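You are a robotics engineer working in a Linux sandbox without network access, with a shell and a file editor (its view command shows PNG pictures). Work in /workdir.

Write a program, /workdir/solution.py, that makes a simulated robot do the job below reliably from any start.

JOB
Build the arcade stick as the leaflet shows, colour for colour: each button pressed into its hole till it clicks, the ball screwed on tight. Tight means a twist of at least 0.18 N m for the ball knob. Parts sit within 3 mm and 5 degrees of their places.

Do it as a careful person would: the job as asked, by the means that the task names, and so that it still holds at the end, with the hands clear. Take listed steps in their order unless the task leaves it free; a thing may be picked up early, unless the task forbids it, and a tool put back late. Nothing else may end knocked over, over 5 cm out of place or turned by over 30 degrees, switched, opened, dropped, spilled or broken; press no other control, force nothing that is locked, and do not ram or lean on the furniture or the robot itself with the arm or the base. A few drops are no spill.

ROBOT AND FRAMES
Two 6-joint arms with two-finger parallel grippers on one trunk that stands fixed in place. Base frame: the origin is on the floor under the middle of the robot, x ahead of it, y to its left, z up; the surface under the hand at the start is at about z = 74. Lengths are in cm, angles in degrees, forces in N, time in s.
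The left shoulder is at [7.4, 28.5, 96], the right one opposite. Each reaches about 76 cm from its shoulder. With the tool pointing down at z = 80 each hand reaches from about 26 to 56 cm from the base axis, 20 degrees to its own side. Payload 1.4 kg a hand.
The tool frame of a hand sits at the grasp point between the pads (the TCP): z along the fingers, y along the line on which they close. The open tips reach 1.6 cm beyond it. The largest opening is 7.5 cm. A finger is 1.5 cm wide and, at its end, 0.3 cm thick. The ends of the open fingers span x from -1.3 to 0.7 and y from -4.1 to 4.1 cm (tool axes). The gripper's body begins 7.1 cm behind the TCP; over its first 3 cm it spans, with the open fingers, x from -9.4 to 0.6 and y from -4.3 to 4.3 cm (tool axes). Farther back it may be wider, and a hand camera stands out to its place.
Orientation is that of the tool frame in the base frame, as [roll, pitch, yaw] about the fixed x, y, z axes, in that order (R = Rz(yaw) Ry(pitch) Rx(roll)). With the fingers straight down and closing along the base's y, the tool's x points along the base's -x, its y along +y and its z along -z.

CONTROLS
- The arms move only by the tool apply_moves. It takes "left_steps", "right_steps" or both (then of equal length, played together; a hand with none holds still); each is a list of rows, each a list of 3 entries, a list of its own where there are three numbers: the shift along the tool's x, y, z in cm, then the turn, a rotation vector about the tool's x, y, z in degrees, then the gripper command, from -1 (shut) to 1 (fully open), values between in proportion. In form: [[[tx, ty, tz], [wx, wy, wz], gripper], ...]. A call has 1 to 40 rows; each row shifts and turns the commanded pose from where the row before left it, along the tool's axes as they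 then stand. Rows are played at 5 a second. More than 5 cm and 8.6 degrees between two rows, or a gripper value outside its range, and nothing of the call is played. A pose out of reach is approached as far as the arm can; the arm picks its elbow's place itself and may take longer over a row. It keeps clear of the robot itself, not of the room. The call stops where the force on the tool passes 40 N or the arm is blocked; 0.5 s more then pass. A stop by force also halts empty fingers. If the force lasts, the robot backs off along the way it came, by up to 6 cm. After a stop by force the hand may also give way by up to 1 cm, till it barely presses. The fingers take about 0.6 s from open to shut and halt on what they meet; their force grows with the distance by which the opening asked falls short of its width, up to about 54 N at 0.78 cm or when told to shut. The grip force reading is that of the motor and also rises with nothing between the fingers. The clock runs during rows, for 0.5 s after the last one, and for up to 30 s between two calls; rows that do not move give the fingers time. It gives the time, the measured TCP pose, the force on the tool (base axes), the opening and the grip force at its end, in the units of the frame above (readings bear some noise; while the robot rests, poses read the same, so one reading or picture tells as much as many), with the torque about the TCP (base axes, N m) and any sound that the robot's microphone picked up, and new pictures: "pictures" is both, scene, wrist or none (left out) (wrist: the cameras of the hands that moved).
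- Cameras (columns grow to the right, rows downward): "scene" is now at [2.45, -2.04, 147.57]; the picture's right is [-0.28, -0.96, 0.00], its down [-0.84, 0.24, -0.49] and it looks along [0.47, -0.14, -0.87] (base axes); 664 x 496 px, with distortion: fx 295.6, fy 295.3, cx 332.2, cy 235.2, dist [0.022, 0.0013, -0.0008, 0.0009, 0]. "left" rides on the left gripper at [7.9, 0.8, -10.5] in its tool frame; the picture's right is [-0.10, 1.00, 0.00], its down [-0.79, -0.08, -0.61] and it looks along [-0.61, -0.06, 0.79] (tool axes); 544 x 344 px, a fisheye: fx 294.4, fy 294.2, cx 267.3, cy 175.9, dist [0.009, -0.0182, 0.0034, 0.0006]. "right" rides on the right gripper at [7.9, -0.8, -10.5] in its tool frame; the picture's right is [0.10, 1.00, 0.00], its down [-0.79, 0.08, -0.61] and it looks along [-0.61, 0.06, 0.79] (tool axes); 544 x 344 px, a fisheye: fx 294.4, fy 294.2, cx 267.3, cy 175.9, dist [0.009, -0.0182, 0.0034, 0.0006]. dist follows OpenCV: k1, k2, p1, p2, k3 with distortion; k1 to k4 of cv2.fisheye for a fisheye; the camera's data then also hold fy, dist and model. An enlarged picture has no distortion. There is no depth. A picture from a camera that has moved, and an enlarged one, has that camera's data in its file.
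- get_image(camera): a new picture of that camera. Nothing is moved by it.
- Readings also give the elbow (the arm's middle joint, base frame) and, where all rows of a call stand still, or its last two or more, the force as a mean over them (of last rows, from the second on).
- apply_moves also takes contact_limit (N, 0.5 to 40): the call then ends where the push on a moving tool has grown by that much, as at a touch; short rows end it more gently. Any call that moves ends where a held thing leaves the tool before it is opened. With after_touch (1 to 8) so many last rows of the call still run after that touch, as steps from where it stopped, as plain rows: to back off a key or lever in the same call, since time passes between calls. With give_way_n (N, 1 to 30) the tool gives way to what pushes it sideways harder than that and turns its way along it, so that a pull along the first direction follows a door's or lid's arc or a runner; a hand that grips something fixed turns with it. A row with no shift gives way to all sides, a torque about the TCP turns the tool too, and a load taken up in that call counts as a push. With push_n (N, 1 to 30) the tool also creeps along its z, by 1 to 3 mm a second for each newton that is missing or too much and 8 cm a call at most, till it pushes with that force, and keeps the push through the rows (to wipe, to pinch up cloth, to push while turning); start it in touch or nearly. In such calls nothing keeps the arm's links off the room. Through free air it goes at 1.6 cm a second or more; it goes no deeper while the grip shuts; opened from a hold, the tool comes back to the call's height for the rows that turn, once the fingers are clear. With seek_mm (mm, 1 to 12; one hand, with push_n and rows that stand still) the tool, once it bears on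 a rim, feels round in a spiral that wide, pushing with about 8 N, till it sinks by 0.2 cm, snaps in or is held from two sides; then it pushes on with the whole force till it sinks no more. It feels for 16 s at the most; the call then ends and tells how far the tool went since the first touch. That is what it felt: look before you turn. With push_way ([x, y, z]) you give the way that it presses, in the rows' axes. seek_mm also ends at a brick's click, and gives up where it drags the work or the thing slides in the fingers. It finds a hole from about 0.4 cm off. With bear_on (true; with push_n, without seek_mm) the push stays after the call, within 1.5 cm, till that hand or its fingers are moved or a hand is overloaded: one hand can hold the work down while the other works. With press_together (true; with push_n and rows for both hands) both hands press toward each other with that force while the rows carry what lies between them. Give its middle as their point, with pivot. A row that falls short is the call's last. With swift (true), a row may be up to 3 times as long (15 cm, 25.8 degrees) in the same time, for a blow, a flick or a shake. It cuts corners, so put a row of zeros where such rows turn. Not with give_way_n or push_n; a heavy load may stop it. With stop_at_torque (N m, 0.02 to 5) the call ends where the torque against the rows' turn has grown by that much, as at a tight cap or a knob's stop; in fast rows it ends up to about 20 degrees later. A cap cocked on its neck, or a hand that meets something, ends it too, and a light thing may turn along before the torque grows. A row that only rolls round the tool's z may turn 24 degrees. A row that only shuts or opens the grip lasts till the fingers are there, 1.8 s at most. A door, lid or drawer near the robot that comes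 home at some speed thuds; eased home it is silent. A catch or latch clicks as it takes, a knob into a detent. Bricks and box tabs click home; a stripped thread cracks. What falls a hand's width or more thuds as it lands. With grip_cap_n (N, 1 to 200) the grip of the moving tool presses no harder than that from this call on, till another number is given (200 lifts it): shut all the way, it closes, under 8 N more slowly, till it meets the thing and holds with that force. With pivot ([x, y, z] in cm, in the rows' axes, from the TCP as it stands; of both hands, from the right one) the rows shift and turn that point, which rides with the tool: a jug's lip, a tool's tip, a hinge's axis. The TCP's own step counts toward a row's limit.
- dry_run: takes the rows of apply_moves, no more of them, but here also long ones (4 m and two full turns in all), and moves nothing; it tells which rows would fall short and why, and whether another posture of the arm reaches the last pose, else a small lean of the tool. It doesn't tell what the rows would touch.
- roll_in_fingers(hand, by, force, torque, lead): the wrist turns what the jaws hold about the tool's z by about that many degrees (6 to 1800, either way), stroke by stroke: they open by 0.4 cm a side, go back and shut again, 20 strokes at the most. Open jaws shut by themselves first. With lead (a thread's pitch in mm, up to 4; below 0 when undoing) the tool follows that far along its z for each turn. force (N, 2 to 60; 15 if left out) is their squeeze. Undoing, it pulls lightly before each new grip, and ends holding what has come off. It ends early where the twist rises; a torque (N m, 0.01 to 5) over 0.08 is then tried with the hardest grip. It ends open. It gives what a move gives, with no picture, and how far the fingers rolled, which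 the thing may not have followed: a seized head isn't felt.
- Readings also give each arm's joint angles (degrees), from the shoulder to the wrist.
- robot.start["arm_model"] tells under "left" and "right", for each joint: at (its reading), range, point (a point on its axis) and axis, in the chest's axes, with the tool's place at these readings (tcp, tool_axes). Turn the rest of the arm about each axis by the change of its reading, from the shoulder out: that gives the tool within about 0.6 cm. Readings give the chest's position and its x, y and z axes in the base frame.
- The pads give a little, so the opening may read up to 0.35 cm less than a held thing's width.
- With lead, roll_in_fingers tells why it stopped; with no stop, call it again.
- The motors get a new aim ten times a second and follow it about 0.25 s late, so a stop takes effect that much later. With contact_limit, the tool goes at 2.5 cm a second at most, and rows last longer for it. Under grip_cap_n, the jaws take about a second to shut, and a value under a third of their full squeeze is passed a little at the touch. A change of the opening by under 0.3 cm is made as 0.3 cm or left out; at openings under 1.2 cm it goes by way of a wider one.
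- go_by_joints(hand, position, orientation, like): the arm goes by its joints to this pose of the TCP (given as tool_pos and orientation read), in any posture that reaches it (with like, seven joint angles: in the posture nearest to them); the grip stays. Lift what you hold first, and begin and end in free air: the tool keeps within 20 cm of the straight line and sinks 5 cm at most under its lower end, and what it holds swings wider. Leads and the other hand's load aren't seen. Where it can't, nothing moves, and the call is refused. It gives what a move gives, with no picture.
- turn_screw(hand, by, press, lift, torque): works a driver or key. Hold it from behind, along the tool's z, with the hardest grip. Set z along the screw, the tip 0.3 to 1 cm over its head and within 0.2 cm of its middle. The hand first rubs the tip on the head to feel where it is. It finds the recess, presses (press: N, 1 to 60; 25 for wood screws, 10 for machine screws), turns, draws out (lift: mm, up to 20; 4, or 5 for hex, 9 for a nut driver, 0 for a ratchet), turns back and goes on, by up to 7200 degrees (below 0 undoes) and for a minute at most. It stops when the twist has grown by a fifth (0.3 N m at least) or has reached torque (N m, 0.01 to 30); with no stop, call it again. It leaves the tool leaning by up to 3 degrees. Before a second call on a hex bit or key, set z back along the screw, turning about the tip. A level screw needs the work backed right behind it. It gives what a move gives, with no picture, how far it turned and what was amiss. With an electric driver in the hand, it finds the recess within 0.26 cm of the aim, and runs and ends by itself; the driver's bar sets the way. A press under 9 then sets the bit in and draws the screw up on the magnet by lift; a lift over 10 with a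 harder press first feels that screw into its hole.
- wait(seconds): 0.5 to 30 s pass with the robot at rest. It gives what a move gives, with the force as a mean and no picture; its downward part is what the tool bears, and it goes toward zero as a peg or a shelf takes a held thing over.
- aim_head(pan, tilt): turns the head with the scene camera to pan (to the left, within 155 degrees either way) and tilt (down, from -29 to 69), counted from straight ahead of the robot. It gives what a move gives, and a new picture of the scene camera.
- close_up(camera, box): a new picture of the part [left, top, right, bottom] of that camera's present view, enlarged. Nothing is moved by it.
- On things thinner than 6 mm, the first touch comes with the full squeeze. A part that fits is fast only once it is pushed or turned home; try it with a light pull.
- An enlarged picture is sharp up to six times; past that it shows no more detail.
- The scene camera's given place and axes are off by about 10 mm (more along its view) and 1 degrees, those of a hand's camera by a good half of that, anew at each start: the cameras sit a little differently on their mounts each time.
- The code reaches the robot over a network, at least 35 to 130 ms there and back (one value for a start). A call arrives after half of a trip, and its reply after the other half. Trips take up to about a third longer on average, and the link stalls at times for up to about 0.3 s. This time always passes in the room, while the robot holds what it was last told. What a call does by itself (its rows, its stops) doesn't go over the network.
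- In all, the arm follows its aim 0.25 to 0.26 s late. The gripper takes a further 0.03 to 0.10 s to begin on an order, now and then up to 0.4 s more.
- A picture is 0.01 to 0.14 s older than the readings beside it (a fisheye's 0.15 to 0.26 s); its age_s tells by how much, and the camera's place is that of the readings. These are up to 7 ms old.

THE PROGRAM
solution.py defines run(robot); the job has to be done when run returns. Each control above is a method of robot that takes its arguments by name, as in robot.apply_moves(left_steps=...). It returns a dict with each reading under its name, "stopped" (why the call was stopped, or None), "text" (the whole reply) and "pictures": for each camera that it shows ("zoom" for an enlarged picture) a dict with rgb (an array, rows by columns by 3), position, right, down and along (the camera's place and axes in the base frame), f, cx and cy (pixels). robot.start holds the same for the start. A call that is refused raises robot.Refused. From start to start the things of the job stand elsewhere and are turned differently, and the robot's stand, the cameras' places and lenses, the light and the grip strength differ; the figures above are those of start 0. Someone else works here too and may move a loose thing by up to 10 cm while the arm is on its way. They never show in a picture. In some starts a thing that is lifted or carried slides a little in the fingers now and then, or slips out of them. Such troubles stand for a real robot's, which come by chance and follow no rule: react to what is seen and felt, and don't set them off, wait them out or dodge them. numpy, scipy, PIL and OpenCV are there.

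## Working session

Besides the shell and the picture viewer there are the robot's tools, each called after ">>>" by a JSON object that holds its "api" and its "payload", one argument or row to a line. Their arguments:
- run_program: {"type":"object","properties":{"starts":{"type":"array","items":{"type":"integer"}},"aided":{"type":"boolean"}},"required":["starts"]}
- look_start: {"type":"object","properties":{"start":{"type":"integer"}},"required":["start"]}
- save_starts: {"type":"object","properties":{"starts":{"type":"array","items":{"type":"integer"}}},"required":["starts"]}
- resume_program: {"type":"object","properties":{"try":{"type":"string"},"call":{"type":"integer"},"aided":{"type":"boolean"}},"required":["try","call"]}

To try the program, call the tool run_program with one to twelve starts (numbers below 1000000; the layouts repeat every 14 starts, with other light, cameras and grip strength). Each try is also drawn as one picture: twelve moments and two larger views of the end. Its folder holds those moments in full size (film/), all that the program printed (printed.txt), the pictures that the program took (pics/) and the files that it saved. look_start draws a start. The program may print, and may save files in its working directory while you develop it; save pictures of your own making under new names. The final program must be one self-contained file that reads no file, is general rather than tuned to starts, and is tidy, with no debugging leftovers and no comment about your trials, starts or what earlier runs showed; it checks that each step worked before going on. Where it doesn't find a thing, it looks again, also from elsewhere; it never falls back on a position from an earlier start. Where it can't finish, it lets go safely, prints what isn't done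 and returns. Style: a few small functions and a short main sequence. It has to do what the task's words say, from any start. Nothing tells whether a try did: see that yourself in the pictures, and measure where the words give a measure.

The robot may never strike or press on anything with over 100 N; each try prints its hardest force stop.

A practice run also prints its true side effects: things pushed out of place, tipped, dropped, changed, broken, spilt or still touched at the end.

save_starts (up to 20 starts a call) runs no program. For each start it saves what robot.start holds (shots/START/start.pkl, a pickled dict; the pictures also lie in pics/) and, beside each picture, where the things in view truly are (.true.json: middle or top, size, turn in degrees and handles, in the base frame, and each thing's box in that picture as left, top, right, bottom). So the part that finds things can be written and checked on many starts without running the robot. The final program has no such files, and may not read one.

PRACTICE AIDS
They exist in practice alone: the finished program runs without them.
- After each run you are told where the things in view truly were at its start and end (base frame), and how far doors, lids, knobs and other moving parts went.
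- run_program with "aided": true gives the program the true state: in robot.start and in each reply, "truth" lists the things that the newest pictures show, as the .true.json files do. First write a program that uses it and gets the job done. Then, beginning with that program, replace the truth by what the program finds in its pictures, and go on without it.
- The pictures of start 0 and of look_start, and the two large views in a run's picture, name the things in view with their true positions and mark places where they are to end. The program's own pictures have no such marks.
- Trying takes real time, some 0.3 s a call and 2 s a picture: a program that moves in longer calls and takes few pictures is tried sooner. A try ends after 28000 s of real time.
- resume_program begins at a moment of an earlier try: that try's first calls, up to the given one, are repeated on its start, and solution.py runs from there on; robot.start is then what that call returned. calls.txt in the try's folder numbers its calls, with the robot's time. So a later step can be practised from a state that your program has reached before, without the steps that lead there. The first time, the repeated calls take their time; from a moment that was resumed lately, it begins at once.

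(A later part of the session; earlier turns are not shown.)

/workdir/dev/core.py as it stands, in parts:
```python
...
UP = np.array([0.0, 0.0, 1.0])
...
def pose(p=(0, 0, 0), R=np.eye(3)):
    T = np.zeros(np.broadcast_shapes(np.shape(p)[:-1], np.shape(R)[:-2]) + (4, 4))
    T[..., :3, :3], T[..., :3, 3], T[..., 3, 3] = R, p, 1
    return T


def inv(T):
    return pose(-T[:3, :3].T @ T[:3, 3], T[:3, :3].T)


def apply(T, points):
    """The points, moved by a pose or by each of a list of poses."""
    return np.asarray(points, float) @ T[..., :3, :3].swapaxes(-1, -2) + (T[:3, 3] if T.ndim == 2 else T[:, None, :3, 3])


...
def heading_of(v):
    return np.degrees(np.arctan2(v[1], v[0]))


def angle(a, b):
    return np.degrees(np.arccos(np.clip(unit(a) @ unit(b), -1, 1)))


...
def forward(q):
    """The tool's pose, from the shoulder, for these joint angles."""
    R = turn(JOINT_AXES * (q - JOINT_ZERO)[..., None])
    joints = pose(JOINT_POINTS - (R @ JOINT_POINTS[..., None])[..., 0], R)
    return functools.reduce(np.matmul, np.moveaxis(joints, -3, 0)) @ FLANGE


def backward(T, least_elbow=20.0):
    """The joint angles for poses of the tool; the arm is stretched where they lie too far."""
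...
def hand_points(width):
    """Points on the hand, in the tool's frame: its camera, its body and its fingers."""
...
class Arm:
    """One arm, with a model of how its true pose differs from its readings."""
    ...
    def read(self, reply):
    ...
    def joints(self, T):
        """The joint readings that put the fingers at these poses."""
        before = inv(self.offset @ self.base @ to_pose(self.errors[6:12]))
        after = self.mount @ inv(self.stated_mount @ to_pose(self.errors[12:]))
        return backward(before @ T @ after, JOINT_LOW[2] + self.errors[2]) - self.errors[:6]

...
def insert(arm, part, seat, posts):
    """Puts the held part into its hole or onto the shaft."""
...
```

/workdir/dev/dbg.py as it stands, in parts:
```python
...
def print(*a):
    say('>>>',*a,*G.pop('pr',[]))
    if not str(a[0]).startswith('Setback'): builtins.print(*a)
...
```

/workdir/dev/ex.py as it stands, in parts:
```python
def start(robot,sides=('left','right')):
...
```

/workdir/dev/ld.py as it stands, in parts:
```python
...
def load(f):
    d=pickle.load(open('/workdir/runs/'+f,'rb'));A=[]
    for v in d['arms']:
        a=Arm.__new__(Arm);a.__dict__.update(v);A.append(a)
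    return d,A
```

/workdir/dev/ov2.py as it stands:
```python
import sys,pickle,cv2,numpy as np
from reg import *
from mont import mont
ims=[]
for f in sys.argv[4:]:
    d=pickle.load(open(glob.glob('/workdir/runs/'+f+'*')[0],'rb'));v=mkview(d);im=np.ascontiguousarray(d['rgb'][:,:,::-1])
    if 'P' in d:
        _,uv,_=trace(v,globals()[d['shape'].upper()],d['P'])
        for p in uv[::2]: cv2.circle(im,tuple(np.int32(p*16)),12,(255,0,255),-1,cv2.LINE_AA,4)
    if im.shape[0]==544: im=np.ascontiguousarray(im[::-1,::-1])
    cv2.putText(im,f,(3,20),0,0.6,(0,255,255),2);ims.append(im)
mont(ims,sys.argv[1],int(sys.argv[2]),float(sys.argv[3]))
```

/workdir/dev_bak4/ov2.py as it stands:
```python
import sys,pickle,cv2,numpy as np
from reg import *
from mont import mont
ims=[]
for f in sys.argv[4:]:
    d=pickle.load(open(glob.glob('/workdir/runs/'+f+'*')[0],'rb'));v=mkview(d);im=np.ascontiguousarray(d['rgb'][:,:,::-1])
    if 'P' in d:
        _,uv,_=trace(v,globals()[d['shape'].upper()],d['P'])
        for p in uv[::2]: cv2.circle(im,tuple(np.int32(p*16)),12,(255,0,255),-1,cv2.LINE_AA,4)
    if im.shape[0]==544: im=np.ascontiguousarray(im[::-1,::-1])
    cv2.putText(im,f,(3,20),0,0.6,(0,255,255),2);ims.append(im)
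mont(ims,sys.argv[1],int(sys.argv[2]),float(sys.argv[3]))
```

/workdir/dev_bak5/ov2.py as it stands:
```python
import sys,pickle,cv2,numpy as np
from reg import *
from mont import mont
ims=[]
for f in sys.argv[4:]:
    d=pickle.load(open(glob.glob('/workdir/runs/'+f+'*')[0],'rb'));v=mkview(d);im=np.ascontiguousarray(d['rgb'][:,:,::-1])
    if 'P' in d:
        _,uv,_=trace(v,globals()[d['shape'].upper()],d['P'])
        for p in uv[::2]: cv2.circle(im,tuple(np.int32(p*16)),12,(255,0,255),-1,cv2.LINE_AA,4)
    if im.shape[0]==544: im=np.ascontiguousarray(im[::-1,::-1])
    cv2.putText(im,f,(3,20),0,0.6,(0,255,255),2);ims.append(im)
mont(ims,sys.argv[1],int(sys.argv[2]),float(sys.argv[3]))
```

>>> {"api": "resume_program", "payload": {
  "try": "runs/029_start43",
  "call": 487,
  "aided": true
}}

```text
start 43: the program ran to its end; ended at 682 s after 1 calls; force stops 0; side effects: arcade button3 is still touched; picture: runs/030_start43/film.png
truly, at the start (base frame, cm): arcade stick case middle [58.0, -7.0, 79.2], turned -90.0 degrees; shaft sleeve middle [26.9, 2.3, 75.3], turned -164.0 degrees; dust washer middle [51.2, 17.0, 75.8], turned -90.0 degrees; arcade button middle [35.7, -29.3, 75.4], turned 176.0 degrees; arcade button middle [44.0, 15.1, 76.3], turned -90.0 degrees; arcade button middle [33.6, -11.8, 75.4], turned 115.0 degrees; arcade button middle [34.6, -3.9, 75.4], turned -37.0 degrees; arcade button middle [42.5, -26.7, 76.3], turned -148.0 degrees; arcade button middle [29.2, 15.2, 75.4], turned 95.0 degrees; arcade button middle [35.2, 4.2, 75.4], turned 62.0 degrees; arcade button middle [36.4, -21.6, 75.4], turned 81.0 degrees; ball knob middle [41.0, -39.5, 75.7], turned 51.0 degrees; arcade stick work board middle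 [57.2, -7.0, 74.8], turned -90.0 degrees
truly, at the end (base frame, cm): arcade stick case middle [58.1, -7.0, 79.2], turned -90.0 degrees; shaft sleeve middle [26.9, 2.3, 75.3], turned -164.0 degrees; dust washer middle [51.2, 17.0, 75.8], turned -90.0 degrees; arcade button middle [57.0, -9.2, 79.3], turned -139.0 degrees; arcade button middle [60.9, -9.8, 79.3], turned -97.0 degrees; arcade button middle [55.8, -5.6, 79.3], turned 107.0 degrees; arcade button middle [55.7, -13.1, 82.1], turned -37.0 degrees; arcade button middle [60.9, -13.5, 79.3], turned -117.0 degrees; arcade button middle [59.7, -6.2, 79.3], turned 58.0 degrees; arcade button middle [60.1, -17.1, 79.3], turned 32.0 degrees; arcade button middle [36.4, -21.6, 75.4], turned 81.0 degrees; ball knob middle [41.0, -39.5, 75.7], turned 51.0 degrees; arcade stick work board middle [57.2, -7.0, 74.8], turned -90.0 degrees; arcade stick leaflet middle [86.0, -5.1, 87.3], turned -91.0 degrees; teal t-shirt middle [60.2, 37.0, 75.1], its own corners (two of the hem, then the upper outer ends) [[44.5, 32.4, 74.9], [44.5, 41.6, 75.0], [54.7, 47.0, 75.0], [54.7, 26.9, 75.0]], the middle of its top edge [41.9, 37.0, 74.2], 28% lying open
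['t: 679.2', 'right_tool_pos: [57.41, -13.13, 83.14]', 'right_orientation: [178.8, 17.1, -138.0]', 'right_force: [4.8, 1.9, -1.5]', 'right_mean force: [4.76, 1.1, -1.32]', 'right_wrist_torque: [0.01, 0.01, 0.05]', 'right_gripper_width: 3.19', 'right_grasp_force: 21.3', 'right_joint angles: [17.5, 68.3, 0.0, 31.6, 64.9, 82.0, -23.5]', 'right_elbow: [31.32, -21.98, 105.81]', "right joints allow a turn about the tool's z of: [140.0, -90.0]"]
['t: 681.8', 'right_tool_pos: [57.41, -13.12, 83.15]', 'right_orientation: [178.8, 17.1, -138.0]', 'right_force: [4.6, 0.6, -0.7]', 'right_mean force: [4.28, 0.98, -1.18]', 'right_wrist_torque: [0.01, 0.01, 0.02]', 'right_gripper_width: 3.19', 'right_grasp_force: 20.9', 'right_joint angles: [17.6, 68.3, 0.0, 31.6, 64.9, 82.0, -23.5]', 'right_elbow: [31.32, -21.98, 105.81]']
```

```bash
cd /workdir; ls runs/030_start43 runs/030_start43/film; python3 -c "
import pickle;d=pickle.load(open('dev/shots/1/start.pkl','rb')) if __import__('os').path.exists('dev/shots/1/start.pkl') else pickle.load(open('shots/1/start.pkl','rb'))
m=d['arm_model']['right'];print(m)"
```

```text
runs/030_start43:
calls.txt
film
film.png
printed.txt
solution.py

runs/030_start43/film:
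00_0s.png
01_25s.png
02_53s.png
03_93s.png
04_126s.png
05_167s.png
06_208s.png
07_261s.png
08_327s.png
09_459s.png
10_566s.png
11_682s.png
{'at': [14.01, 11.42, 0.0, 90.75, 78.63, 90.28, 13.56], 'range': [[-148.0, 173.0], [-88.0, 118.0], [0.0, 0.0], [2.0, 175.0], [-88.0, 88.0], [2.0, 178.0], [-118.0, 118.0]], 'point': [[6.0, -30.0, -4.09], [7.94, -29.51, 0.0], [7.94, -29.51, 0.0], [13.01, -28.25, 25.88], [37.47, -22.14, 26.58], [41.21, -21.21, 19.13], [37.33, -22.2, 15.65]], 'axis': [[0.0, 0.0, 1.0], [-0.2421, 0.9702, 0.0], [0.0, 0.0, 0.0], [-0.2421, 0.9702, 0.0], [-0.2421, 0.9702, 0.0], [-0.9701, -0.2421, 0.0138], [-0.0122, -0.0082, -0.9999]], 'slides': [False, False, False, False, False, False, False], 'tcp': [32.77, -22.34, 2.61], 'tool_axes': [[-0.9999, -0.0079, 0.0123], [-0.008, 0.9999, -0.0081], [-0.0122, -0.0082, -0.9999]]}
```

View /workdir/runs/030_start43/film.png

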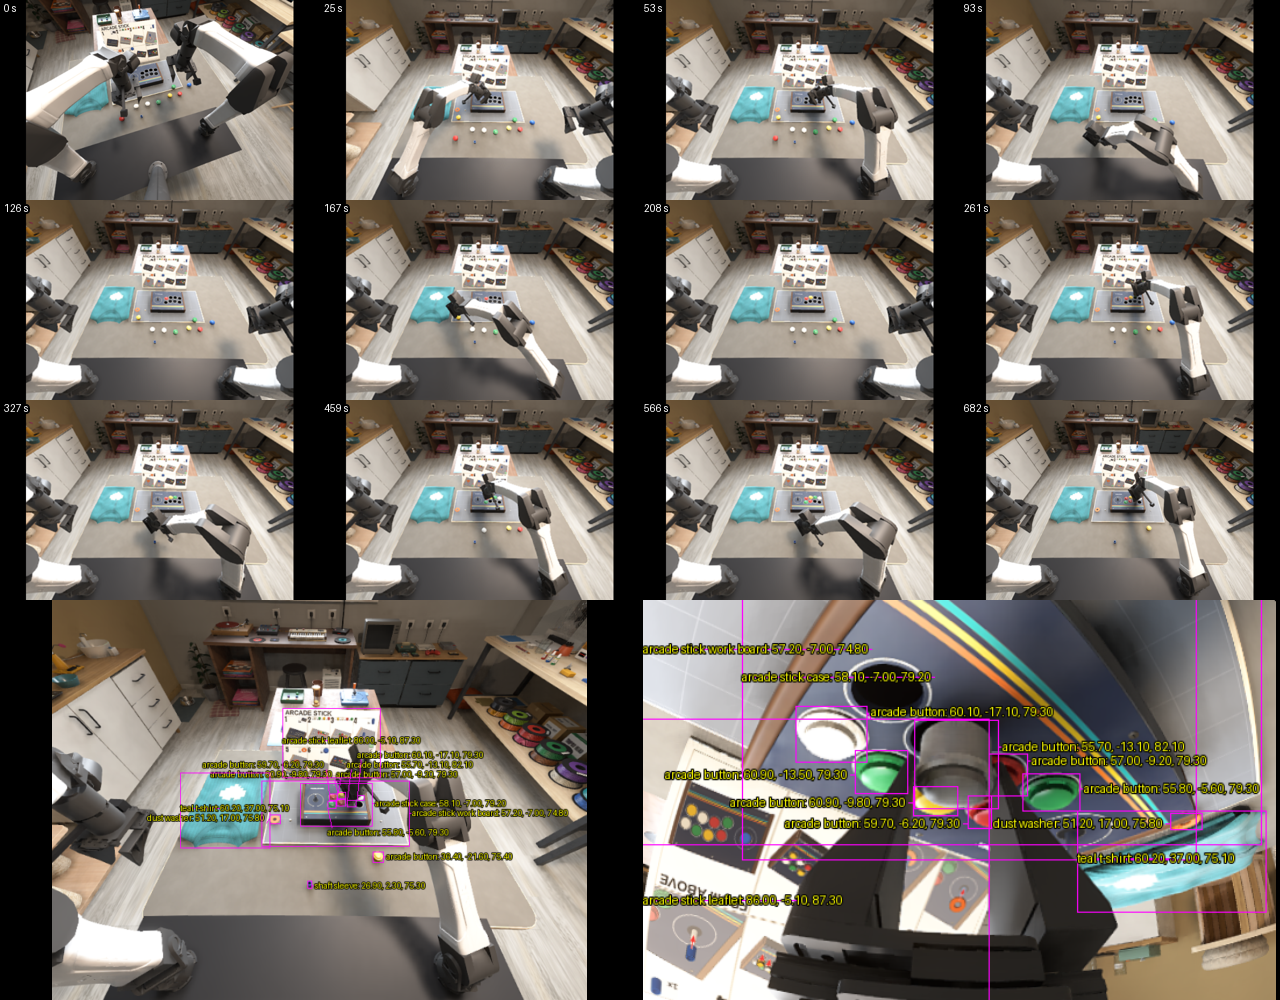

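```bash
cd /workdir; cat > solution.py <<'E'
import numpy as np
from scipy.spatial.transform import Rotation as Ro
def run(robot):
    r=robot.start;R=Ro.from_euler('xyz',r['right_orientation'],degrees=True).as_matrix()
    def go(d):
        r=robot.apply_moves(right_steps=[[(R.T@np.array(d)).round(2).tolist(),[0,0,0],-1]]+[[[0,0,0],[0,0,0],-1]]*3,pictures='wrist')
        b=max((t['centre'] for t in r['truth'] if 'button' in t['name']),key=lambda c:c[2])
        print(r['right_tool_pos'],r['right_orientation'][1],b,(np.array(r['right_tool_pos'])-b).round(1),r['right_joint angles'][1:5],r['right_force'])
    go([0,0,1.5])
    for _ in range(7): go([-.67,-.2,0])
    for _ in range(7): go([.67,.2,0])
E
```

```text
(no output)
```

>>> {"api": "resume_program", "payload": {
  "try": "runs/029_start43",
  "call": 487,
  "aided": true
}}

```text
start 43: the program ran to its end; ended at 700 s after 15 calls; force stops 0; side effects: arcade button3 is still touched; picture: runs/031_start43/film.png
truly, at the start (base frame, cm): arcade stick case middle [58.0, -7.0, 79.2], turned -90.0 degrees; shaft sleeve middle [26.9, 2.3, 75.3], turned -164.0 degrees; dust washer middle [51.2, 17.0, 75.8], turned -90.0 degrees; arcade button middle [35.7, -29.3, 75.4], turned 176.0 degrees; arcade button middle [44.0, 15.1, 76.3], turned -90.0 degrees; arcade button middle [33.6, -11.8, 75.4], turned 115.0 degrees; arcade button middle [34.6, -3.9, 75.4], turned -37.0 degrees; arcade button middle [42.5, -26.7, 76.3], turned -148.0 degrees; arcade button middle [29.2, 15.2, 75.4], turned 95.0 degrees; arcade button middle [35.2, 4.2, 75.4], turned 62.0 degrees; arcade button middle [36.4, -21.6, 75.4], turned 81.0 degrees; ball knob middle [41.0, -39.5, 75.7], turned 51.0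 degrees; arcade stick work board middle [57.2, -7.0, 74.8], turned -90.0 degrees
truly, at the end (base frame, cm): arcade stick case middle [58.1, -7.0, 79.2], turned -90.0 degrees; shaft sleeve middle [26.9, 2.3, 75.3], turned -164.0 degrees; dust washer middle [51.2, 17.0, 75.8], turned -90.0 degrees; arcade button middle [57.0, -9.2, 79.3], turned -139.0 degrees; arcade button middle [60.9, -9.8, 79.3], turned -97.0 degrees; arcade button middle [55.8, -5.6, 79.3], turned 107.0 degrees; arcade button middle [57.6, -12.1, 86.0], turned -37.0 degrees; arcade button middle [60.9, -13.5, 79.3], turned -117.0 degrees; arcade button middle [59.7, -6.2, 79.3], turned 58.0 degrees; arcade button middle [60.1, -17.1, 79.3], turned 32.0 degrees; arcade button middle [36.4, -21.6, 75.4], turned 81.0 degrees; ball knob middle [41.0, -39.5, 75.7], turned 51.0 degrees; arcade stick work board middle [57.2, -7.0, 74.8], turned -90.0 degrees; arcade stick leaflet middle [86.0, -5.1, 87.3], turned -91.0 degrees; teal t-shirt middle [60.2, 37.0, 75.1], its own corners (two of the hem, then the upper outer ends) [[44.5, 32.4, 74.9], [44.5, 41.6, 75.0], [54.7, 47.0, 75.0], [54.7, 26.9, 75.0]], the middle of its top edge [41.9, 37.0, 74.2], 28% lying open
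[57.34, -13.19, 84.71] 16.9 [56.4, -12.9, 85.2] [ 0.9 -0.3 -0.5] [69.9, 0.0, 24.9, 70.3] [10.5, 3.3, -0.5]
[57.41, -13.16, 86.5] 19.8 [53.1, -13.9, 82.6] [4.3 0.7 3.9] [61.7, 0.0, 37.2, 62.9] [-13.7, -4.7, -2.2]
[56.21, -13.54, 85.8] 18.5 [52.2, -14.2, 81.7] [4.  0.7 4.1] [58.5, 0.0, 44.6, 60.2] [-13.8, -4.8, -0.8]
[55.17, -13.84, 84.74] 17.1 [53.9, -13.6, 83.1] [ 1.3 -0.2  1.6] [57.0, 0.0, 49.8, 58.0] [-8.3, -2.9, -2.2]
[54.69, -13.98, 84.58] 17.1 [54.3, -13.5, 83.8] [ 0.4 -0.5  0.8] [55.2, 0.0, 53.5, 56.1] [2.7, 0.0, -2.5]
[54.16, -14.14, 84.68] 17.3 [53.9, -13.6, 84.0] [ 0.3 -0.5  0.7] [53.1, 0.0, 57.2, 54.3] [3.7, 0.4, -0.8]
[53.43, -14.21, 84.76] 17.3 [53.2, -13.6, 84.0] [ 0.2 -0.6  0.8] [50.9, 0.0, 61.0, 52.7] [5.7, 0.9, -0.8]
[52.79, -14.35, 84.75] 17.2 [52.6, -13.7, 84.0] [ 0.2 -0.7  0.8] [49.2, 0.0, 64.1, 51.4] [5.9, 1.3, 0.0]
[53.56, -14.06, 85.69] 18.2 [53.4, -13.5, 85.0] [ 0.2 -0.6  0.7] [49.8, 0.0, 60.9, 52.8] [-3.6, -1.3, 0.2]
[54.23, -13.86, 85.84] 18.4 [54.0, -13.3, 85.2] [ 0.2 -0.6  0.6] [51.6, 0.0, 57.3, 54.4] [-3.6, -1.9, -0.2]
[55.01, -13.58, 85.97] 18.4 [54.7, -13.1, 85.3] [ 0.3 -0.5  0.7] [54.2, 0.0, 52.4, 56.7] [-2.5, -0.8, 0.6]
[55.87, -13.29, 86.08] 18.7 [55.4, -12.8, 85.4] [ 0.5 -0.5  0.7] [57.2, 0.0, 46.4, 59.4] [1.2, -0.2, 0.6]
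[56.36, -13.13, 86.0] 18.2 [55.7, -12.7, 85.2] [ 0.7 -0.4  0.8] [60.4, 0.0, 40.7, 62.5] [5.5, 0.4, 1.1]
[56.81, -13.04, 85.25] 17.3 [55.8, -12.7, 84.4] [ 1.  -0.3  0.8] [64.9, 0.0, 33.5, 66.1] [10.5, 3.1, 1.2]
[56.69, -13.03, 83.69] 14.9 [57.5, -12.1, 85.9] [-0.8 -0.9 -2.2] [71.9, 0.0, 23.0, 72.2] [9.5, 3.3, -1.5]
```

```bash
cd /workdir/dev; cat > el.py <<'E'
from reg import *
rows=[]
for run in sorted(sum((glob.glob('/workdir/runs/'+p) for p in sys.argv[1].split(',')),[])):
    try: L=open(run+'/dbg.txt').read().split('\n');ck=pickle.load(open(sorted(glob.glob(run+'/ck*.pkl'))[0],'rb'))
    except Exception: continue
    arms={}
    for v in ck['arms']:
        a=Arm.__new__(Arm);a.__dict__.update(v);a.offset=np.eye(4);arms[a.side]=a
    side=None;out=[]
    for i,l in enumerate(L):
        if l.startswith('  plan'): side=l.split()[1]
        m=re.match(r'\s+k(\d+) find_panel marks (\d+)',l)
        if not m or int(m[2])<150: continue
        s=side;kind='ins'
        if 'find_hold' not in L[i+2]:
            p=[x for x in L[i:i+7] if x.startswith('  press')]
            if not p: continue
            s=p[0].split()[1];kind='prs'
        T=pickle.load(open(glob.glob(f'{run}/k{int(m[1]):03d}_*.pkl')[0],'rb'))['T'];a=arms[s]
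        off=np.array(re.findall(r'-?\d+\.?\d*',L[i+1])[:3],float);q=a.joints(T@inv(a.mount))
        out.append((q[2],np.linalg.norm(off),kind));rows.append(out[-1])
    o=sorted(out)[:6]
    print(run[14:],[round(float(a.errors[3]),1) for a in arms.values()],' '.join(f'{e:.0f}{k[0]}:{d:.2f}' for e,d,k in o))
A=np.array([r[:2] for r in rows])
for lo in range(30,100,5):
    s=A[(A[:,0]>=lo)&(A[:,0]<lo+5),1]
    if len(s): print(lo,len(s),np.percentile(s,[50,90,100]))
E
python3 el.py '02[5679]_*'
```

```text
025_start0 [1.2, -3.5] 53i:0.08 55i:0.05 56p:0.07 56i:0.12 56i:0.06 56p:0.08
025_start4 [-2.8, -6.3] 51i:0.20 54p:0.20 56p:0.19 56p:0.35 57p:0.16 57p:0.30
025_start8 [0.3, 3.3] 59i:0.17
025_start9 [1.6, -1.7] 45i:0.03
027_start15 [0.2, -5.7] 46i:0.08 46i:0.10 48i:0.05 50i:0.09 50i:0.09 51i:0.18
027_start16 [3.8, 0.6] 52i:0.06 54i:0.04 54i:0.10 55i:0.08 55i:0.02 57i:0.04
027_start17 [0.4, -2.4] 46i:0.11 48i:0.12 48i:0.10 48i:0.13 49i:0.16 49i:0.14
027_start18 [-2.7, -6.4] 55i:0.30 58p:0.30 60i:0.17 61i:0.04 62i:0.22 65i:0.05
027_start20 [-0.3, 1.1] 33i:0.07 49i:0.12 50i:0.04 51i:0.04 51i:0.04 52i:0.06
027_start22 [-0.3, 3.3] 50i:0.15 51i:0.02 51i:0.22 52i:0.11 52i:0.16 53p:0.13
027_start23 [1.5, -1.3] 37i:0.19 40i:0.18 41i:0.10 41i:0.09 50p:0.21 53i:0.07
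027_start26 [2.0, 5.6] 52i:0.16 53i:0.05 53i:0.25 55i:0.09 56i:0.09 57i:0.08
029_start42 [1.0, -3.0] 54i:0.10 54i:0.11 55p:0.07 55i:0.09 56p:0.08 56p:0.07
029_start43 [0.7, -5.8] 48i:1.53 54i:0.31 54p:0.19 55i:0.13 56p:0.10 56p:0.33
029_start44 [3.0, 0.0] 42i:0.06 44i:0.14 45i:0.08 46i:0.10 47i:0.05 50i:0.03
029_start45 [0.3, -2.8] 48i:0.08 50i:0.09 50p:0.08 51i:0.09 52i:0.11 52p:0.06
029_start46 [-2.8, -6.3] 51i:0.06 52i:0.24 54i:0.08 54i:0.20 55p:0.14 55p:0.11
029_start47 [2.0, -2.0] 49i:0.04 52i:0.05 53i:0.04 53p:0.07 53p:0.13 54p:0.05
029_start48 [-0.4, 1.5] 39i:0.05 43i:0.10 44i:0.11 46i:0.12 51i:0.05 52p:0.08
029_start50 [-0.1, 3.4] 42i:0.11 44i:0.13 46i:0.09 47i:0.10 47i:0.12 47p:0.12
029_start51 [1.8, -2.0] 36i:0.08 40i:0.10 41i:0.14 44i:0.30 45i:0.03 46i:0.03
029_start53 [0.5, -0.5] 44i:0.05 46i:0.12 47i:0.05 47i:0.20 47i:0.21 47i:0.11
029_start54 [2.4, 5.8] 52i:0.07 54i:0.07 56p:0.11 56p:0.15 57p:0.11 57i:0.14
029_start55 [-0.7, -3.9] 45i:0.06 47i:0.10 48i:0.10 49i:0.10 50i:0.14 50i:0.10
30 1 [0.07 0.07 0.07]
35 3 [0.08 0.17 0.19]
40 13 [0.11 0.17 0.3 ]
45 80 [0.12 0.21 1.53]
50 135 [0.08 0.19 0.31]
55 174 [0.09 0.18 0.35]
60 75 [0.07 0.15 0.22]
65 19 [0.08 0.14 0.17]
70 18 [0.09 0.15 0.28]
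75 11 [0.08 0.18 0.25]
80 7 [0.08 0.2  0.35]
85 1 [0.04 0.04 0.04]
90 2 [0.1  0.15 0.16]
95 1 [0.15 0.15 0.15]
```

```bash
cd /workdir/dev; python3 - <<'E'
s=open('el.py').read()
s=s.replace("out.append((q[2],","""Tt=T@inv(a.mount);est=backward(pose(forward(q)[:3,3],a.base[:3,:3].T@Tt[:3,:3]),14);real=backward(inv(a.shoulder)@ck['C']@Tt,14)
        E.append((s,np.r_[(inv(a.shoulder)@ck['C']@Tt)[:3,3]-forward(q)[:3,3]]))
        out.append((real[2],""").replace("np.linalg.norm(off),kind))","np.linalg.norm(off),f'{kind[0]}({est[2]:.0f},{q[2]:.0f})'))").replace("{k[0]}","{k}").replace("out=[]","out=[];E=[]").replace("[:6]","[:4]").replace("range(30,100","range(10,70")
s=s.replace("for e,d,k in o))","for e,d,k in o),*[np.mean([e for t,e in E if t==s],0).round(1) for s in ('left','right') if any(t==s for t,e in E)])")
open('el2.py','w').write(s)
E
python3 el2.py '02[59]_*'
```

```text
025_start0 [1.2, -3.5] 62i(61,53):0.08 64i(63,55):0.05 64i(64,56):0.12 64p(64,56):0.07 [-0.4  0.1  0.7]
025_start4 [-2.8, -6.3] 68i(67,51):0.20 69p(69,54):0.20 70p(70,56):0.19 71p(71,56):0.35 [-0.5  0.5  1.3]
025_start8 [0.3, 3.3] 59i(58,59):0.17 [-0.2  0.1 -0.2]
025_start9 [1.6, -1.7] 44i(40,45):0.03 [-0.3  0.2 -0.5]
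029_start42 [1.0, -3.0] 62i(62,54):0.10 62i(62,54):0.11 63p(62,55):0.07 63i(63,55):0.09 [-0.4  0.2  0.7]
029_start43 [0.7, -5.8] 66i(64,48):1.53 70i(69,54):0.31 70p(69,54):0.19 71i(70,55):0.13 [-0.7  0.3  1.4]
029_start44 [3.0, 0.0] 34i(28,44):0.14 36i(32,46):0.10 40i(39,42):0.06 43p(40,51):0.09 [ 0.   0.5 -1.2] [-0.  -0.5 -0.2]
029_start45 [0.3, -2.8] 50i(46,48):0.08 52i(48,50):0.09 53i(49,51):0.09 56i(52,54):0.08 [-0.3  0.6 -0.2] [-0.7 -0.3  0.5]
029_start46 [-2.8, -6.3] 57i(57,51):0.06 60i(60,54):0.08 66i(66,61):0.07 66i(66,52):0.24 [-0.4 -0.5  0.7] [-0.5  0.5  1.3]
029_start47 [2.0, -2.0] 45i(43,49):0.04 49i(47,52):0.05 49i(47,53):0.04 54i(53,57):0.07 [-0.1  0.2 -0.4] [-0.  -0.   0.5]
029_start48 [-0.4, 1.5] 40i(36,39):0.05 42i(39,43):0.10 45i(41,44):0.11 45i(42,46):0.12 [-0.4  0.1 -0. ] [-0.1 -0.4 -0.3]
029_start50 [-0.1, 3.4] 42i(38,49):0.31 43i(40,42):0.11 45i(42,51):0.20 45i(43,44):0.13 [-0.3  0.1 -0.1] [-0.1 -0.5 -1.6]
029_start51 [1.8, -2.0] 35i(28,36):0.08 39i(34,40):0.10 43i(39,45):0.03 45i(40,46):0.03 [-0.3  0.3 -0.5] [-0.4  0.   0.4]
029_start53 [0.5, -0.5] 42i(50,46):0.12 43i(50,47):0.11 43i(50,47):0.20 43i(50,47):0.21 [-0.1  0.2 -0.1] [-0.1  0.4  0.5]
029_start54 [2.4, 5.8] 46p(39,56):0.11 46p(39,56):0.15 46i(41,57):0.14 47p(42,58):0.16 [-0.3  0.8 -0.6] [ 0.1 -1.2 -1.3]
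029_start55 [-0.7, -3.9] 48i(47,45):0.06 50i(48,47):0.10 54i(52,51):0.06 54i(53,52):0.06 [-0.3 -0.1  0.2] [-0.4  0.6  1.1]
30 2 [0.11 0.13 0.14]
35 4 [0.08 0.1  0.1 ]
40 33 [0.14 0.25 0.31]
45 56 [0.1  0.19 0.3 ]
50 58 [0.07 0.13 0.19]
55 60 [0.09 0.14 0.23]
60 61 [0.07 0.11 0.18]
65 56 [0.07 0.19 1.53]
```

```bash
cd /workdir/runs; for d in 029_*; do echo "$d $(grep -E '^    feel|^  plan' $d/dbg.txt | awk '{if($1=="plan") printf " |%s%s ",substr($2,1,1),$4; else printf "%s/%s ",$2,$3}')"; done; grep -E 'feel|plan|find_hold|^==|>>>' 029_start53/dbg.txt | grep -A16 -m1 -B3 'feel 0.[3-9]' | cut -c1-520
```

```text
029_start42  |r32 -0.08/8  |r36 0.05/11  |r40 0.04/12  |r28 -0.18/8  |r24 0.06/9  |r32 -0.01/8  |r24 -0.08/6  |r20 0.03/8  |r36 -0.04/15  |r36 0.05/20  |r36 0.1/8 
029_start43  |r40 0.09/7  |r40 -0.11/11  |r40 -0.14/12  |r40 -0.38/18  |r32 -0.16/13  |r36 -0.04/12  |r32 0.63/26 0.63/27 0.08/7 
029_start44  |l44 -0.05/8  |r48 0.01/15  |r44 -0.33/10  |r40 -0.21/12  |r44 0.07/14  |r44 0.05/8  |r44 -0.47/17  |r36 -0.26/9  |l40 0.08/13  |l36 0.08/14  |l40 0.09/5 
029_start45  |r44 -0.37/14  |r48 -0.11/9  |r44 -0.24/13  |r40 -0.25/8  |r40 0.09/9  |r40 -0.27/9  |r48 0.01/5  |r76 1.52/10  |r40 -0.42/21  |l44 0.06/17  |l44 -0.15/18  |r48 0.1/8 
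029_start46  |r40 -0.46/14  |r40 -0.02/8  |r40 0.09/6  |r40 -0.26/13  |r32 0.07/10  |r32 -0.12/15  |r32 -0.3/14  |r44 -0.13/15  |l76 1.11/13  |l40 -0.06/15  |l36 -0.0/14  |r44 0.08/17 
029_start47  |r40 0.05/8  |r40 0.06/10  |r40 0.05/8  |r32 -0.0/10  |l32 -0.03/11  |l40 0.03/9  |r44 -0.04/12  |r24 -0.0/8  |l28 -0.02/21  |l28 0.01/23  |r44 0.1/6 
029_start48  |r44 -0.35/13  |r48 -0.01/11  |r44 -0.13/12  |r40 -0.33/11  |r40 -0.54/14  |r40 -0.25/10  |r44 -0.46/16  |r32  |r32 0.05/17  |l40 0.02/39  |l36 0.1/23  |r52 1.43/12  |r52 1.47/10  |r52 1.45/12  |r52 1.52/10  |r52 1.52/10  |r52 1.44/10  |r56 1.49/11  |r52 1.36/11  |r52 1.51/11  |r52 1.53/14  |r52 1.57/11  |r52 1.51/11  |r56 1.42/11  |r52 1.41/12 
029_start50  |l52 0.07/5  |l56 0.08/15  |l32 1.26/12  |l60 -0.02/16  |r56 0.07/15  |l44 -0.19/17  |l48 -0.06/7  |l52 0.04/11  |r48 -0.2/16  |l44 1.2/43 0.09/16  |l40 -0.05/21  |l56 0.09/10 
029_start51  |l48 -0.06/8  |l56 -0.11/20  |l56 0.07/14  |r24  |r20 1.44/12  |r60 0.3/30 -0.39/21  |r36 1.48/13  |l40 -0.03/9  |l44 -0.45/20  |l48 -0.13/13  |r52 0.1/18  |l44 0.55/41  |l40 -0.21/21  |r52 1.46/10  |l44 0.09/6 
029_start53  |r40 -0.38/12  |r40 -0.07/12  |r40 -0.18/8  |r32 -0.11/9  |r48 0.31/33 0.4/29 0.31/30 0.25/36 0.34/29 0.34/39 1.41/12  |r48 0.3/32 0.33/31 0.35/30 0.27/31 0.3/28 0.36/34 1.45/11  |r48 0.29/31 0.28/33 0.39/27 0.29/31 0.09/28  |l40 -0.01/14  |r32 -0.2/9  |r24 0.02/8  |l36 -0.06/16  |l28 -0.05/15  |r48 0.08/8 
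029_start54  |r36 0.1/14  |r40 -0.01/12  |r32 -0.15/9  |r28 -0.09/9  |r40  |r76 0.93/15  |r32 -0.05/9  |r28 -0.11/10  |r24 -0.37/9  |r20 -0.07/9  |l32  |l32 -0.19/15  |l28 0.01/18  |r40 0.08/8 
029_start55  |r44 -0.03/8  |r48 0.08/10  |r44 -0.48/18  |r40 0.07/12  |r40 -0.45/18  |r76 1.63/10  |r40 -0.03/9  |r40 -0.36/14  |r40 0.06/13  |l44 -0.08/21  |l44 0.08/24  |r52 0.09/6 
  plan right lean 48 from [-18.14 -27.57  -4.57] to None
    k59 find_hold green button OK 0.97 0.88 [-2.23  1.66  4.07] d [-0.12  0.08  0.04] tilt 2.1 (array([-2.2,  1.7,  3.8]), 2, 167.0)
    k61 find_hold green button OK 0.97 0.83 [-2.32  1.44  2.29] d [ 0.01 -0.02 -0.03] tilt 0.8 (array([-2.3,  1.5,  2.1]), 1, 167.0)
    feel 0.31 33 foot [ 0.17 -0.06  0.6 ] | 1.5(0.9) 1.1(1.2) 0.8(0.6) 0.8(0.6) 0.7(0.6) 0.8(0.4) 0.8(0.3,0.5:4) 0.8(0.4,1:4) 0.8(0.2,1.5:4) 0.8(0.1,2:5) 0.7(0.2,2.5:6) 0.7(0.4,3:7) 0.7(0.5,3.5:8) 0.6(1.0,4:8) 0.6(0.8,3.5:8) 0.6(0.9,4:8) 0.6(1.2,4.5:8) 0.6(1.4,5:9) 0.5w(1.4,5:9) 0.5(1.2,4.5:8) 0.5(1.5,5:9) 0.4w(1.5,5:10) 0.3w(1.3,5:9) 0.3(1.3,4.5:10) 0.3(1.3,5:11) 0.3w(1.3,5:9) 0.4w(1.4,5:8) 0.4w(1.2,5:9) 0.3w(1.2,5:10) 0.3w(1.2,5:9) 0.3w(1.5,5:9) 0.3w(1.9,5:9)
    k63 find_hold green button OK 0.98 0.92 [-2.3   1.49  4.32] d [-0.01  0.01  0.04] tilt 1.9 (array([-2.3,  1.4,  4.1]), 2, 167.0)
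    k65 find_hold green button OK 0.97 0.73 [-2.3   1.41  2.24] d [ 0.01 -0.01 -0.03] tilt 0.2 (array([-2.3,  1.4,  2. ]), 1, 166.0)
    feel 0.4 29 foot [ 0.15 -0.03  0.7 ] | 1.3(0.1) 1.3(2.1) 1.0(2.0) 1.0(2.0) 1.0(1.9) 1.0(1.7,0.5:1) 1.0(1.2,1:2) 0.9(1.0,1.5:3) 0.8(0.5,2:3) 0.9(0.5,1.5:4) 0.7(1.8,2:3) 0.7(1.6,1.5:3) 0.7(1.6,2:4) 0.6(1.6,2.5:4) 0.6(1.1,3:4) 0.5(1.6,3.5:7) 0.6(1.5,3:5) 0.5(1.5,3.5:7) 0.5(1.8,4:8) 0.5(1.7,4.5:9) 0.5(1.7,5:8) 0.4w(0.5,5:8) 0.4w(0.3,5:9) 0.4w(0.7,5:8) 0.4w(0.6,5:8) 0.4w(0.8,5:8) 0.4w(0.9,5:8) 0.4w(1.1,5:8)
    k67 find_hold green button OK 0.98 0.91 [-2.29  1.61  4.29] d [-0.01  0.01  0.03] tilt 1.5 (array([-2.2,  1.6,  4. ]), 1, 166.0)
    k69 find_hold green button OK 0.96 0.88 [-2.36  1.5   2.25] d [ 0.01 -0.01 -0.03] tilt 1.0 (array([-2.3,  1.5,  2. ]), 1, 167.0)
    feel 0.31 30 foot [ 0.14 -0.09  0.56] | 1.5(1.8) 1.0(1.2) 0.7(1.7) 0.7(1.4) 0.7(1.5) 0.7(1.1) 0.7(1.1,0.5:4) 0.7(1.1,1:4) 0.7(0.9,1.5:5) 0.7(0.8,2:5) 0.6(0.5,2.5:5) 0.6(0.2,2:6) 0.6(0.1,2.5:7) 0.6(0.7,3:7) 0.5(1.1,3.5:8) 0.5(0.6,3:7) 0.5(0.5,3.5:7) 0.5(0.4,4:8) 0.4(1.1,4.5:7) 0.4(0.9,5:8) 0.3(0.3,4.5:8) 0.3(0.4,5:7) 0.3w(1.7,5:10) 0.3w(1.7,5:9) 0.3w(1.7,5:8) 0.3w(1.7,5:10) 0.3w(1.7,5:8) 0.3w(1.8,5:7) 0.3w(1.8,5:8)
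    k71 find_hold green button OK 0.98 0.85 [-2.26  1.53  4.3 ] d [-0.01  0.01  0.03] tilt 1.7 (array([-2.2,  1.5,  4. ]), 1, 166.0)
    k73 find_hold green button OK 0.98 0.76 [-2.22  1.53  2.51] d [ 0.01 -0.01 -0.02] tilt 0.3 (array([-2.2,  1.5,  2.3]), 1, 166.0)
    feel 0.25 36 foot [0.08 0.04 0.53] | 1.6(1.5) 1.4(0.7) 1.2(0.5) 1.1(0.5) 0.9(0.5) 0.8(0.5) 0.8(0.6) 0.8(0.7,0.5:2) 0.8(0.6,1:4) 0.7(0.8,1.5:4) 0.7(0.7,2:4) 0.7(0.5,2.5:4) 0.7(0.5,2:4) 0.7(0.5,2.5:4) 0.6(0.8,3:5) 0.6(0.8,2.5:3) 0.6(1.0,3:5) 0.6(1.0,2.5:5) 0.6(1.1,3:6) 0.6(1.1,3.5:5) 0.5(1.7,4:5) 0.5(1.5,3.5:7) 0.4(1.5,4:6) 0.4(1.4,4.5:8) 0.4(0.8,5:6) 0.3w(1.8,5:7) 0.3(1.8,4.5:7) 0.3(1.8,5:7) 0.3w(2.0,5:6) 0.3w(2.3,5:7) 0.3w(2.4,5:7) 0.3w(2.3,5:7) 0.3w(2.6,5:8) 0.3w(2.6,5:8) 0.2w(2.7,5:8)
    k75 find_hold green button OK 0.99 0.89 [-2.27  1.44  4.22] d [-0.01  0.01  0.03] tilt 1.7 (array([-2.2,  1.5,  4. ]), 1, 166.0)
    k77 find_hold green button OK 0.97 0.84 [-2.38  1.38  2.16] d [ 0.01 -0.01 -0.02] tilt 0.3 (array([-2.3,  1.4,  1.9]), 0, 166.0)
    feel 0.34 29 foot [ 0.16 -0.03  0.67] | 1.3(0.8) 1.1(0.6) 0.8(0.9) 0.8(0.9) 0.8(0.9) 0.8(0.8,0.5:3) 0.8(1.0,1:5) 0.7(0.8,1.5:6) 0.7(0.8,2:6) 0.7(0.7,2.5:7) 0.6(0.8,3:8) 0.6(0.9,3.5:7) 0.6(1.0,4:9) 0.5(1.4,4.5:10) 0.5(1.2,4:9) 0.5(1.2,4.5:10) 0.5(1.4,5:10) 0.5w(1.2,5:11) 0.5w(1.8,5:11) 0.5(1.4,4.5:10) 0.5(1.7,5:10) 0.4w(1.2,5:10) 0.4w(0.8,5:11) 0.3w(1.0,5:11) 0.3w(1.1,5:10) 0.3w(1.5,5:10) 0.4w(1.8,5:9) 0.3w(1.5,5:9)
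    k79 find_hold green button OK 0.97 0.80 [-2.27  1.54  4.29] d [-0.01  0.01  0.03] tilt 1.6 (array([-2.2,  1.6,  4. ]), 1, 166.0)
    k81 find_hold green button OK 0.97 0.83 [-2.27  1.45  2.3 ] d [ 0.01 -0.01 -0.03] tilt 0.4 (array([-2.3,  1.5,  2.1]), 1, 166.0)
    feel 0.34 39 foot [ 0.2  -0.03  0.66] | 1.2(0.9) 0.9(1.6) 0.8(1.4) 0.8(1.2) 0.8(1.2) 0.8(0.9) 0.9(1.0,0.5:4) 0.9(0.9,1:4) 0.9(0.8,1.5:5) 0.8(0.9,2:6) 0.8(0.8,2.5:7) 0.8(0.8,3:6) 0.8(0.9,3.5:7) 0.7(1.2,4:8) 0.8(0.9,3.5:9) 0.7(1.0,4:9) 0.7(0.9,4.5:10) 0.7(1.4,5:10) 0.6w(2.0,5:10) 0.6(1.1,4.5:11) 0.6(1.3,5:10) 0.5w(1.4,5:10) 0.6(1.4,4.5:9) 0.6(1.6,5:10) 0.5w(1.5,5:11) 0.5(1.3,4.5:10) 0.5(1.5,5:11) 0.4w(1.4,5:10) 0.4w(1.2,5:10) 0.4(1.2,4.5:10) 0.4(1.4,5:10) 0.4w(1.1,5:8) 0.3w(1.1,5:10) 0.3w(0.9,5:8) 0.3w(1.1,5:9) 0
    feel 1.41 12 foot [0.25 0.05 1.53] | 2.4(0.5) 2.1(0.4) 1.9(0.6) 1.6(0.9) 1.4(1.1) 1.4(0.8) 1.4(0.2) 1.4(0.6) 1.4(1.2,0.5:11) 1.4(1.8,1:11) 1.4(2.1,1.5:9)
```

```bash
cd /workdir/dev; python3 ov2.py /tmp/a.png 4 0.7 029_start53/k056 029_start53/k057 029_start53/k060 029_start53/k061; grep -B12 -m1 'feel 0.31' ../runs/029_start53/dbg.txt | cut -c1-250; cat > /tmp/v.py <<'E'
import sys;sys.path.insert(0,'/workdir/dev')
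from reg import *
for run,k in (('029_start53',61),('029_start43',80),('029_start43',84)):
    d=pickle.load(open(glob.glob(f'/workdir/runs/{run}/k{k:03d}*')[0],'rb'));tool,w=d['jaws'];hold=inv(tool)@d['P']
    T=pose(d['P'][:3,3]*[1,1,0]+UP*-.2,d['P'][:3,:3])@inv(hold)
    print(run,'pinch',apply(hold,UP*2.1),'heading',heading_of(T[:3,2]),'lean',angle(T[:3,2],-UP))
    P=apply(T,hand_points(w));o=np.argsort(P[:,2])[:8];print(np.c_[hand_points(w)[o],P[o]])
E
python3 /tmp/v.py
```

```text
    k54 inspect green button OK 0.76 0.92 [-19.65 -27.84  -4.32] d [-0.12 -0.07  0.18] tilt 83.4 (array([-19. , -27.6,  -4.4]), 84, 20.0)
    k55 inspect green button none 0.40 0.48 [-0.85 -9.31  1.1 ] d [-0.34 -0.55 -0.4 ] tilt 83.3 (array([  2. , -10.1,  -0.7]), 0, -105.0)
  plan right lean 48 from [-18.14 -27.57  -4.57] to None
    k56 find_part green button OK 0.84 0.86 [-19.4  -27.8   -4.36] d [0.21 0.01 0.04] tilt 83.8 (array([-19. , -27.6,  -4.4]), 84, 20.0)
    k57 find_part green button OK 0.56 0.57 [-19.57 -27.77  -4.4 ] d [ 0.04  0.03 -0.  ] tilt 82.7 (array([-19. , -27.6,  -4.4]), 84, 20.0)
    picked tool [-20.94 -28.03  -3.78] dq [ 0.05  0.27 -0.22  0.03  0.22  0.08] F [-1.1, 0.1, 0.9] w 3.18 22.2
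    k58 find_panel marks 398 cam z 18.3 
      offset [ 0.07  0.02 -0.12] [0.17 0.1  0.23]
    k59 find_hold green button OK 0.97 0.88 [-2.23  1.66  4.07] d [-0.12  0.08  0.04] tilt 2.1 (array([-2.2,  1.7,  3.8]), 2, 167.0)
    k60 find_panel marks 397 cam z 16.5 
      offset [ 0.08  0.01 -0.12] [ 0.2  -0.03  0.18]
    k61 find_hold green button OK 0.97 0.83 [-2.32  1.44  2.29] d [ 0.01 -0.02 -0.03] tilt 0.8 (array([-2.3,  1.5,  2.1]), 1, 167.0)
    feel 0.31 33 foot [ 0.17 -0.06  0.6 ] | 1.5(0.9) 1.1(1.2) 0.8(0.6) 0.8(0.6) 0.7(0.6) 0.8(0.4) 0.8(0.3,0.5:4) 0.8(0.4,1:4) 0.8(0.2,1.5:4) 0.8(0.1,2:5) 0.7(0.2,2.5:6) 0.7(0.4,3:7) 0.7(0.5,3.5:8) 0.6(1.0,4:8) 0.6(0.8,3.5:8) 0.6(0.9,4:8) 0.6(1.2,4.5:
029_start53 pinch [-0.15  0.    0.83] heading -28.74618124854009 lean 47.082097571475735
[[ -9.4    4.3   -7.1  -14.96   3.73   0.45]
 [ -9.4    1.5   -7.1  -13.57   6.16   0.5 ]
 [ -9.4   -1.5   -7.1  -12.08   8.77   0.56]
 [ -9.4   -4.3   -7.1  -10.69  11.2    0.61]
 [ -0.6    1.89   1.6   -3.03  -0.32   1.01]
 [ -0.6    1.59   1.6   -2.88  -0.06   1.02]
 [ -0.6   -1.59   1.6   -1.3    2.7    1.08]
 [ -0.6   -1.89   1.6   -1.16   2.96   1.08]]
029_start43 pinch [-0.06 -0.    0.88] heading 44.01233679058379 lean 31.72846489853272
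[[ 0.6   1.9   1.6  -2.73 -4.66  0.92]
 [ 0.6   1.59  1.6  -2.52 -4.87  0.92]
 [ 0.6  -1.59  1.6  -0.25 -7.12  0.96]
 [ 0.6  -1.9   1.6  -0.04 -7.33  0.96]
 [ 0.    1.9   1.6  -2.37 -4.29  1.23]
 [ 0.    1.59  1.6  -2.16 -4.51  1.23]
 [ 0.   -1.59  1.6   0.1  -6.75  1.27]
 [ 0.   -1.9   1.6   0.32 -6.97  1.28]]
029_start43 pinch [-0.07 -0.    0.88] heading 37.78811099183163 lean 28.45261202909298
[[ 0.6   1.9   1.6  -2.61 -4.57  0.94]
 [ 0.6   1.59  1.6  -2.43 -4.81  0.94]
 [ 0.6  -1.59  1.6  -0.46 -7.32  0.95]
 [ 0.6  -1.9   1.6  -0.27 -7.56  0.95]
 [ 0.    1.9   1.6  -2.2  -4.25  1.23]
 [ 0.    1.59  1.6  -2.01 -4.48  1.23]
 [ 0.   -1.59  1.6  -0.04 -7.    1.24]
 [ 0.   -1.9   1.6   0.14 -7.23  1.24]]
```

View /tmp/a.png

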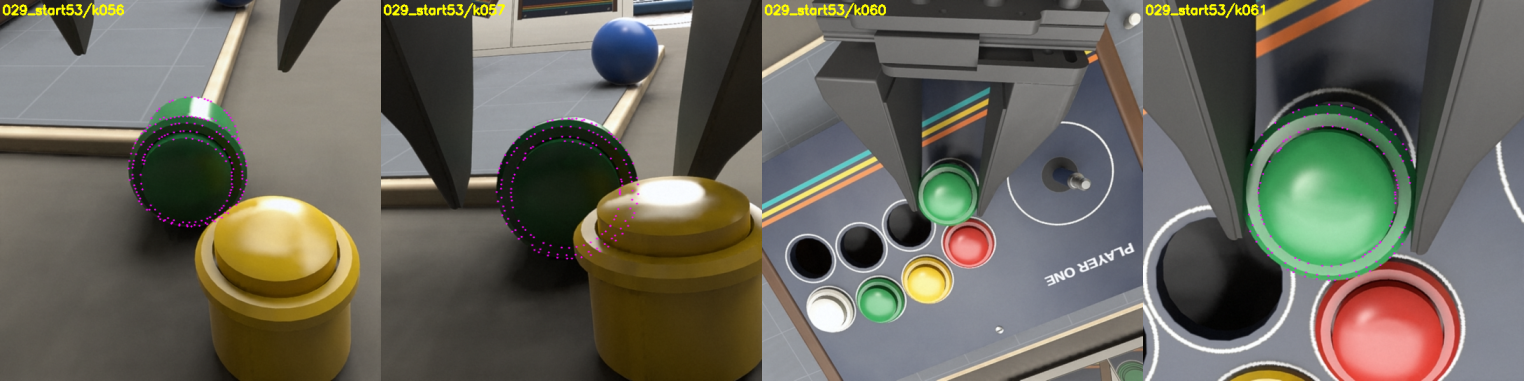

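```bash
cd /workdir; grep -n -E '^== green' runs/029_start53/dbg.txt; ls runs/029_start53/film; awk '$1>=275 && $1<=345' runs/029_start53/calls.txt | awk '{printf "%s:%s:%s ",$1,$2,substr($4,1,3)}'
```

```text
57:== green button [ 2.8 -6.5  0. ] call 169 t 246.4 wall 533
80:== green button [ 2.8 -6.5  0. ] call 218 t 319.4 wall 646
109:== green button [-2.3  1.4  0. ] call 274 t 405.9 wall 775
270:== green button [-2.3  1.4  0. ] call 1086 t 1496.0 wall 3010
00_0s.png
01_40s.png
02_119s.png
03_199s.png
04_384s.png
05_587s.png
06_804s.png
07_996s.png
08_1362s.png
09_1675s.png
10_2174s.png
11_2380s.png
275:407.3:clo 276:408.6:clo 277:409.0:clo 278:411.7:app 279:411.7:clo 280:412.1:clo 281:413.3:clo 282:415.1:clo 283:417.7:app 284:417.8:clo 285:418.1:clo 286:419.9:clo 287:422.6:app 288:427.0:app 289:428.0:app 290:428.1:clo 291:430.2:app 292:431.0:app 293:431.8:app 294:432.8:app 295:432.8:clo 296:434.4:app 297:436.2:app 298:444.8:app 299:446.8:app 300:447.8:app 301:447.9:clo 302:448.5:clo 303:450.4:app 304:451.2:app 305:452.0:app 306:452.7:app 307:453.7:app 308:453.8:clo 309:454.5:clo 310:456.5:app 311:457.3:app 312:458.1:app 313:458.9:app 314:459.7:app 315:460.5:app 316:461.3:app 317:462.1:app 318:463.0:app 319:463.9:app 320:464.7:app 321:465.5:app 322:466.3:app 323:467.1:app 324:467.8:app 325:468.6:app 326:469.4:app 327:470.2:app 328:473.4:app 329:474.2:app 330:475.0:app 331:478.2:app 332:481.4:app 333:482.2:app 334:483.0:app 335:486.2:app 336:489.4:app 337:492.5:app 338:495.7:app 339:498.9:app 340:502.1:app 341:505.3:app 342:506.3:app 343:508.3:app 344:509.3:app 345:509.4:clo 
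```

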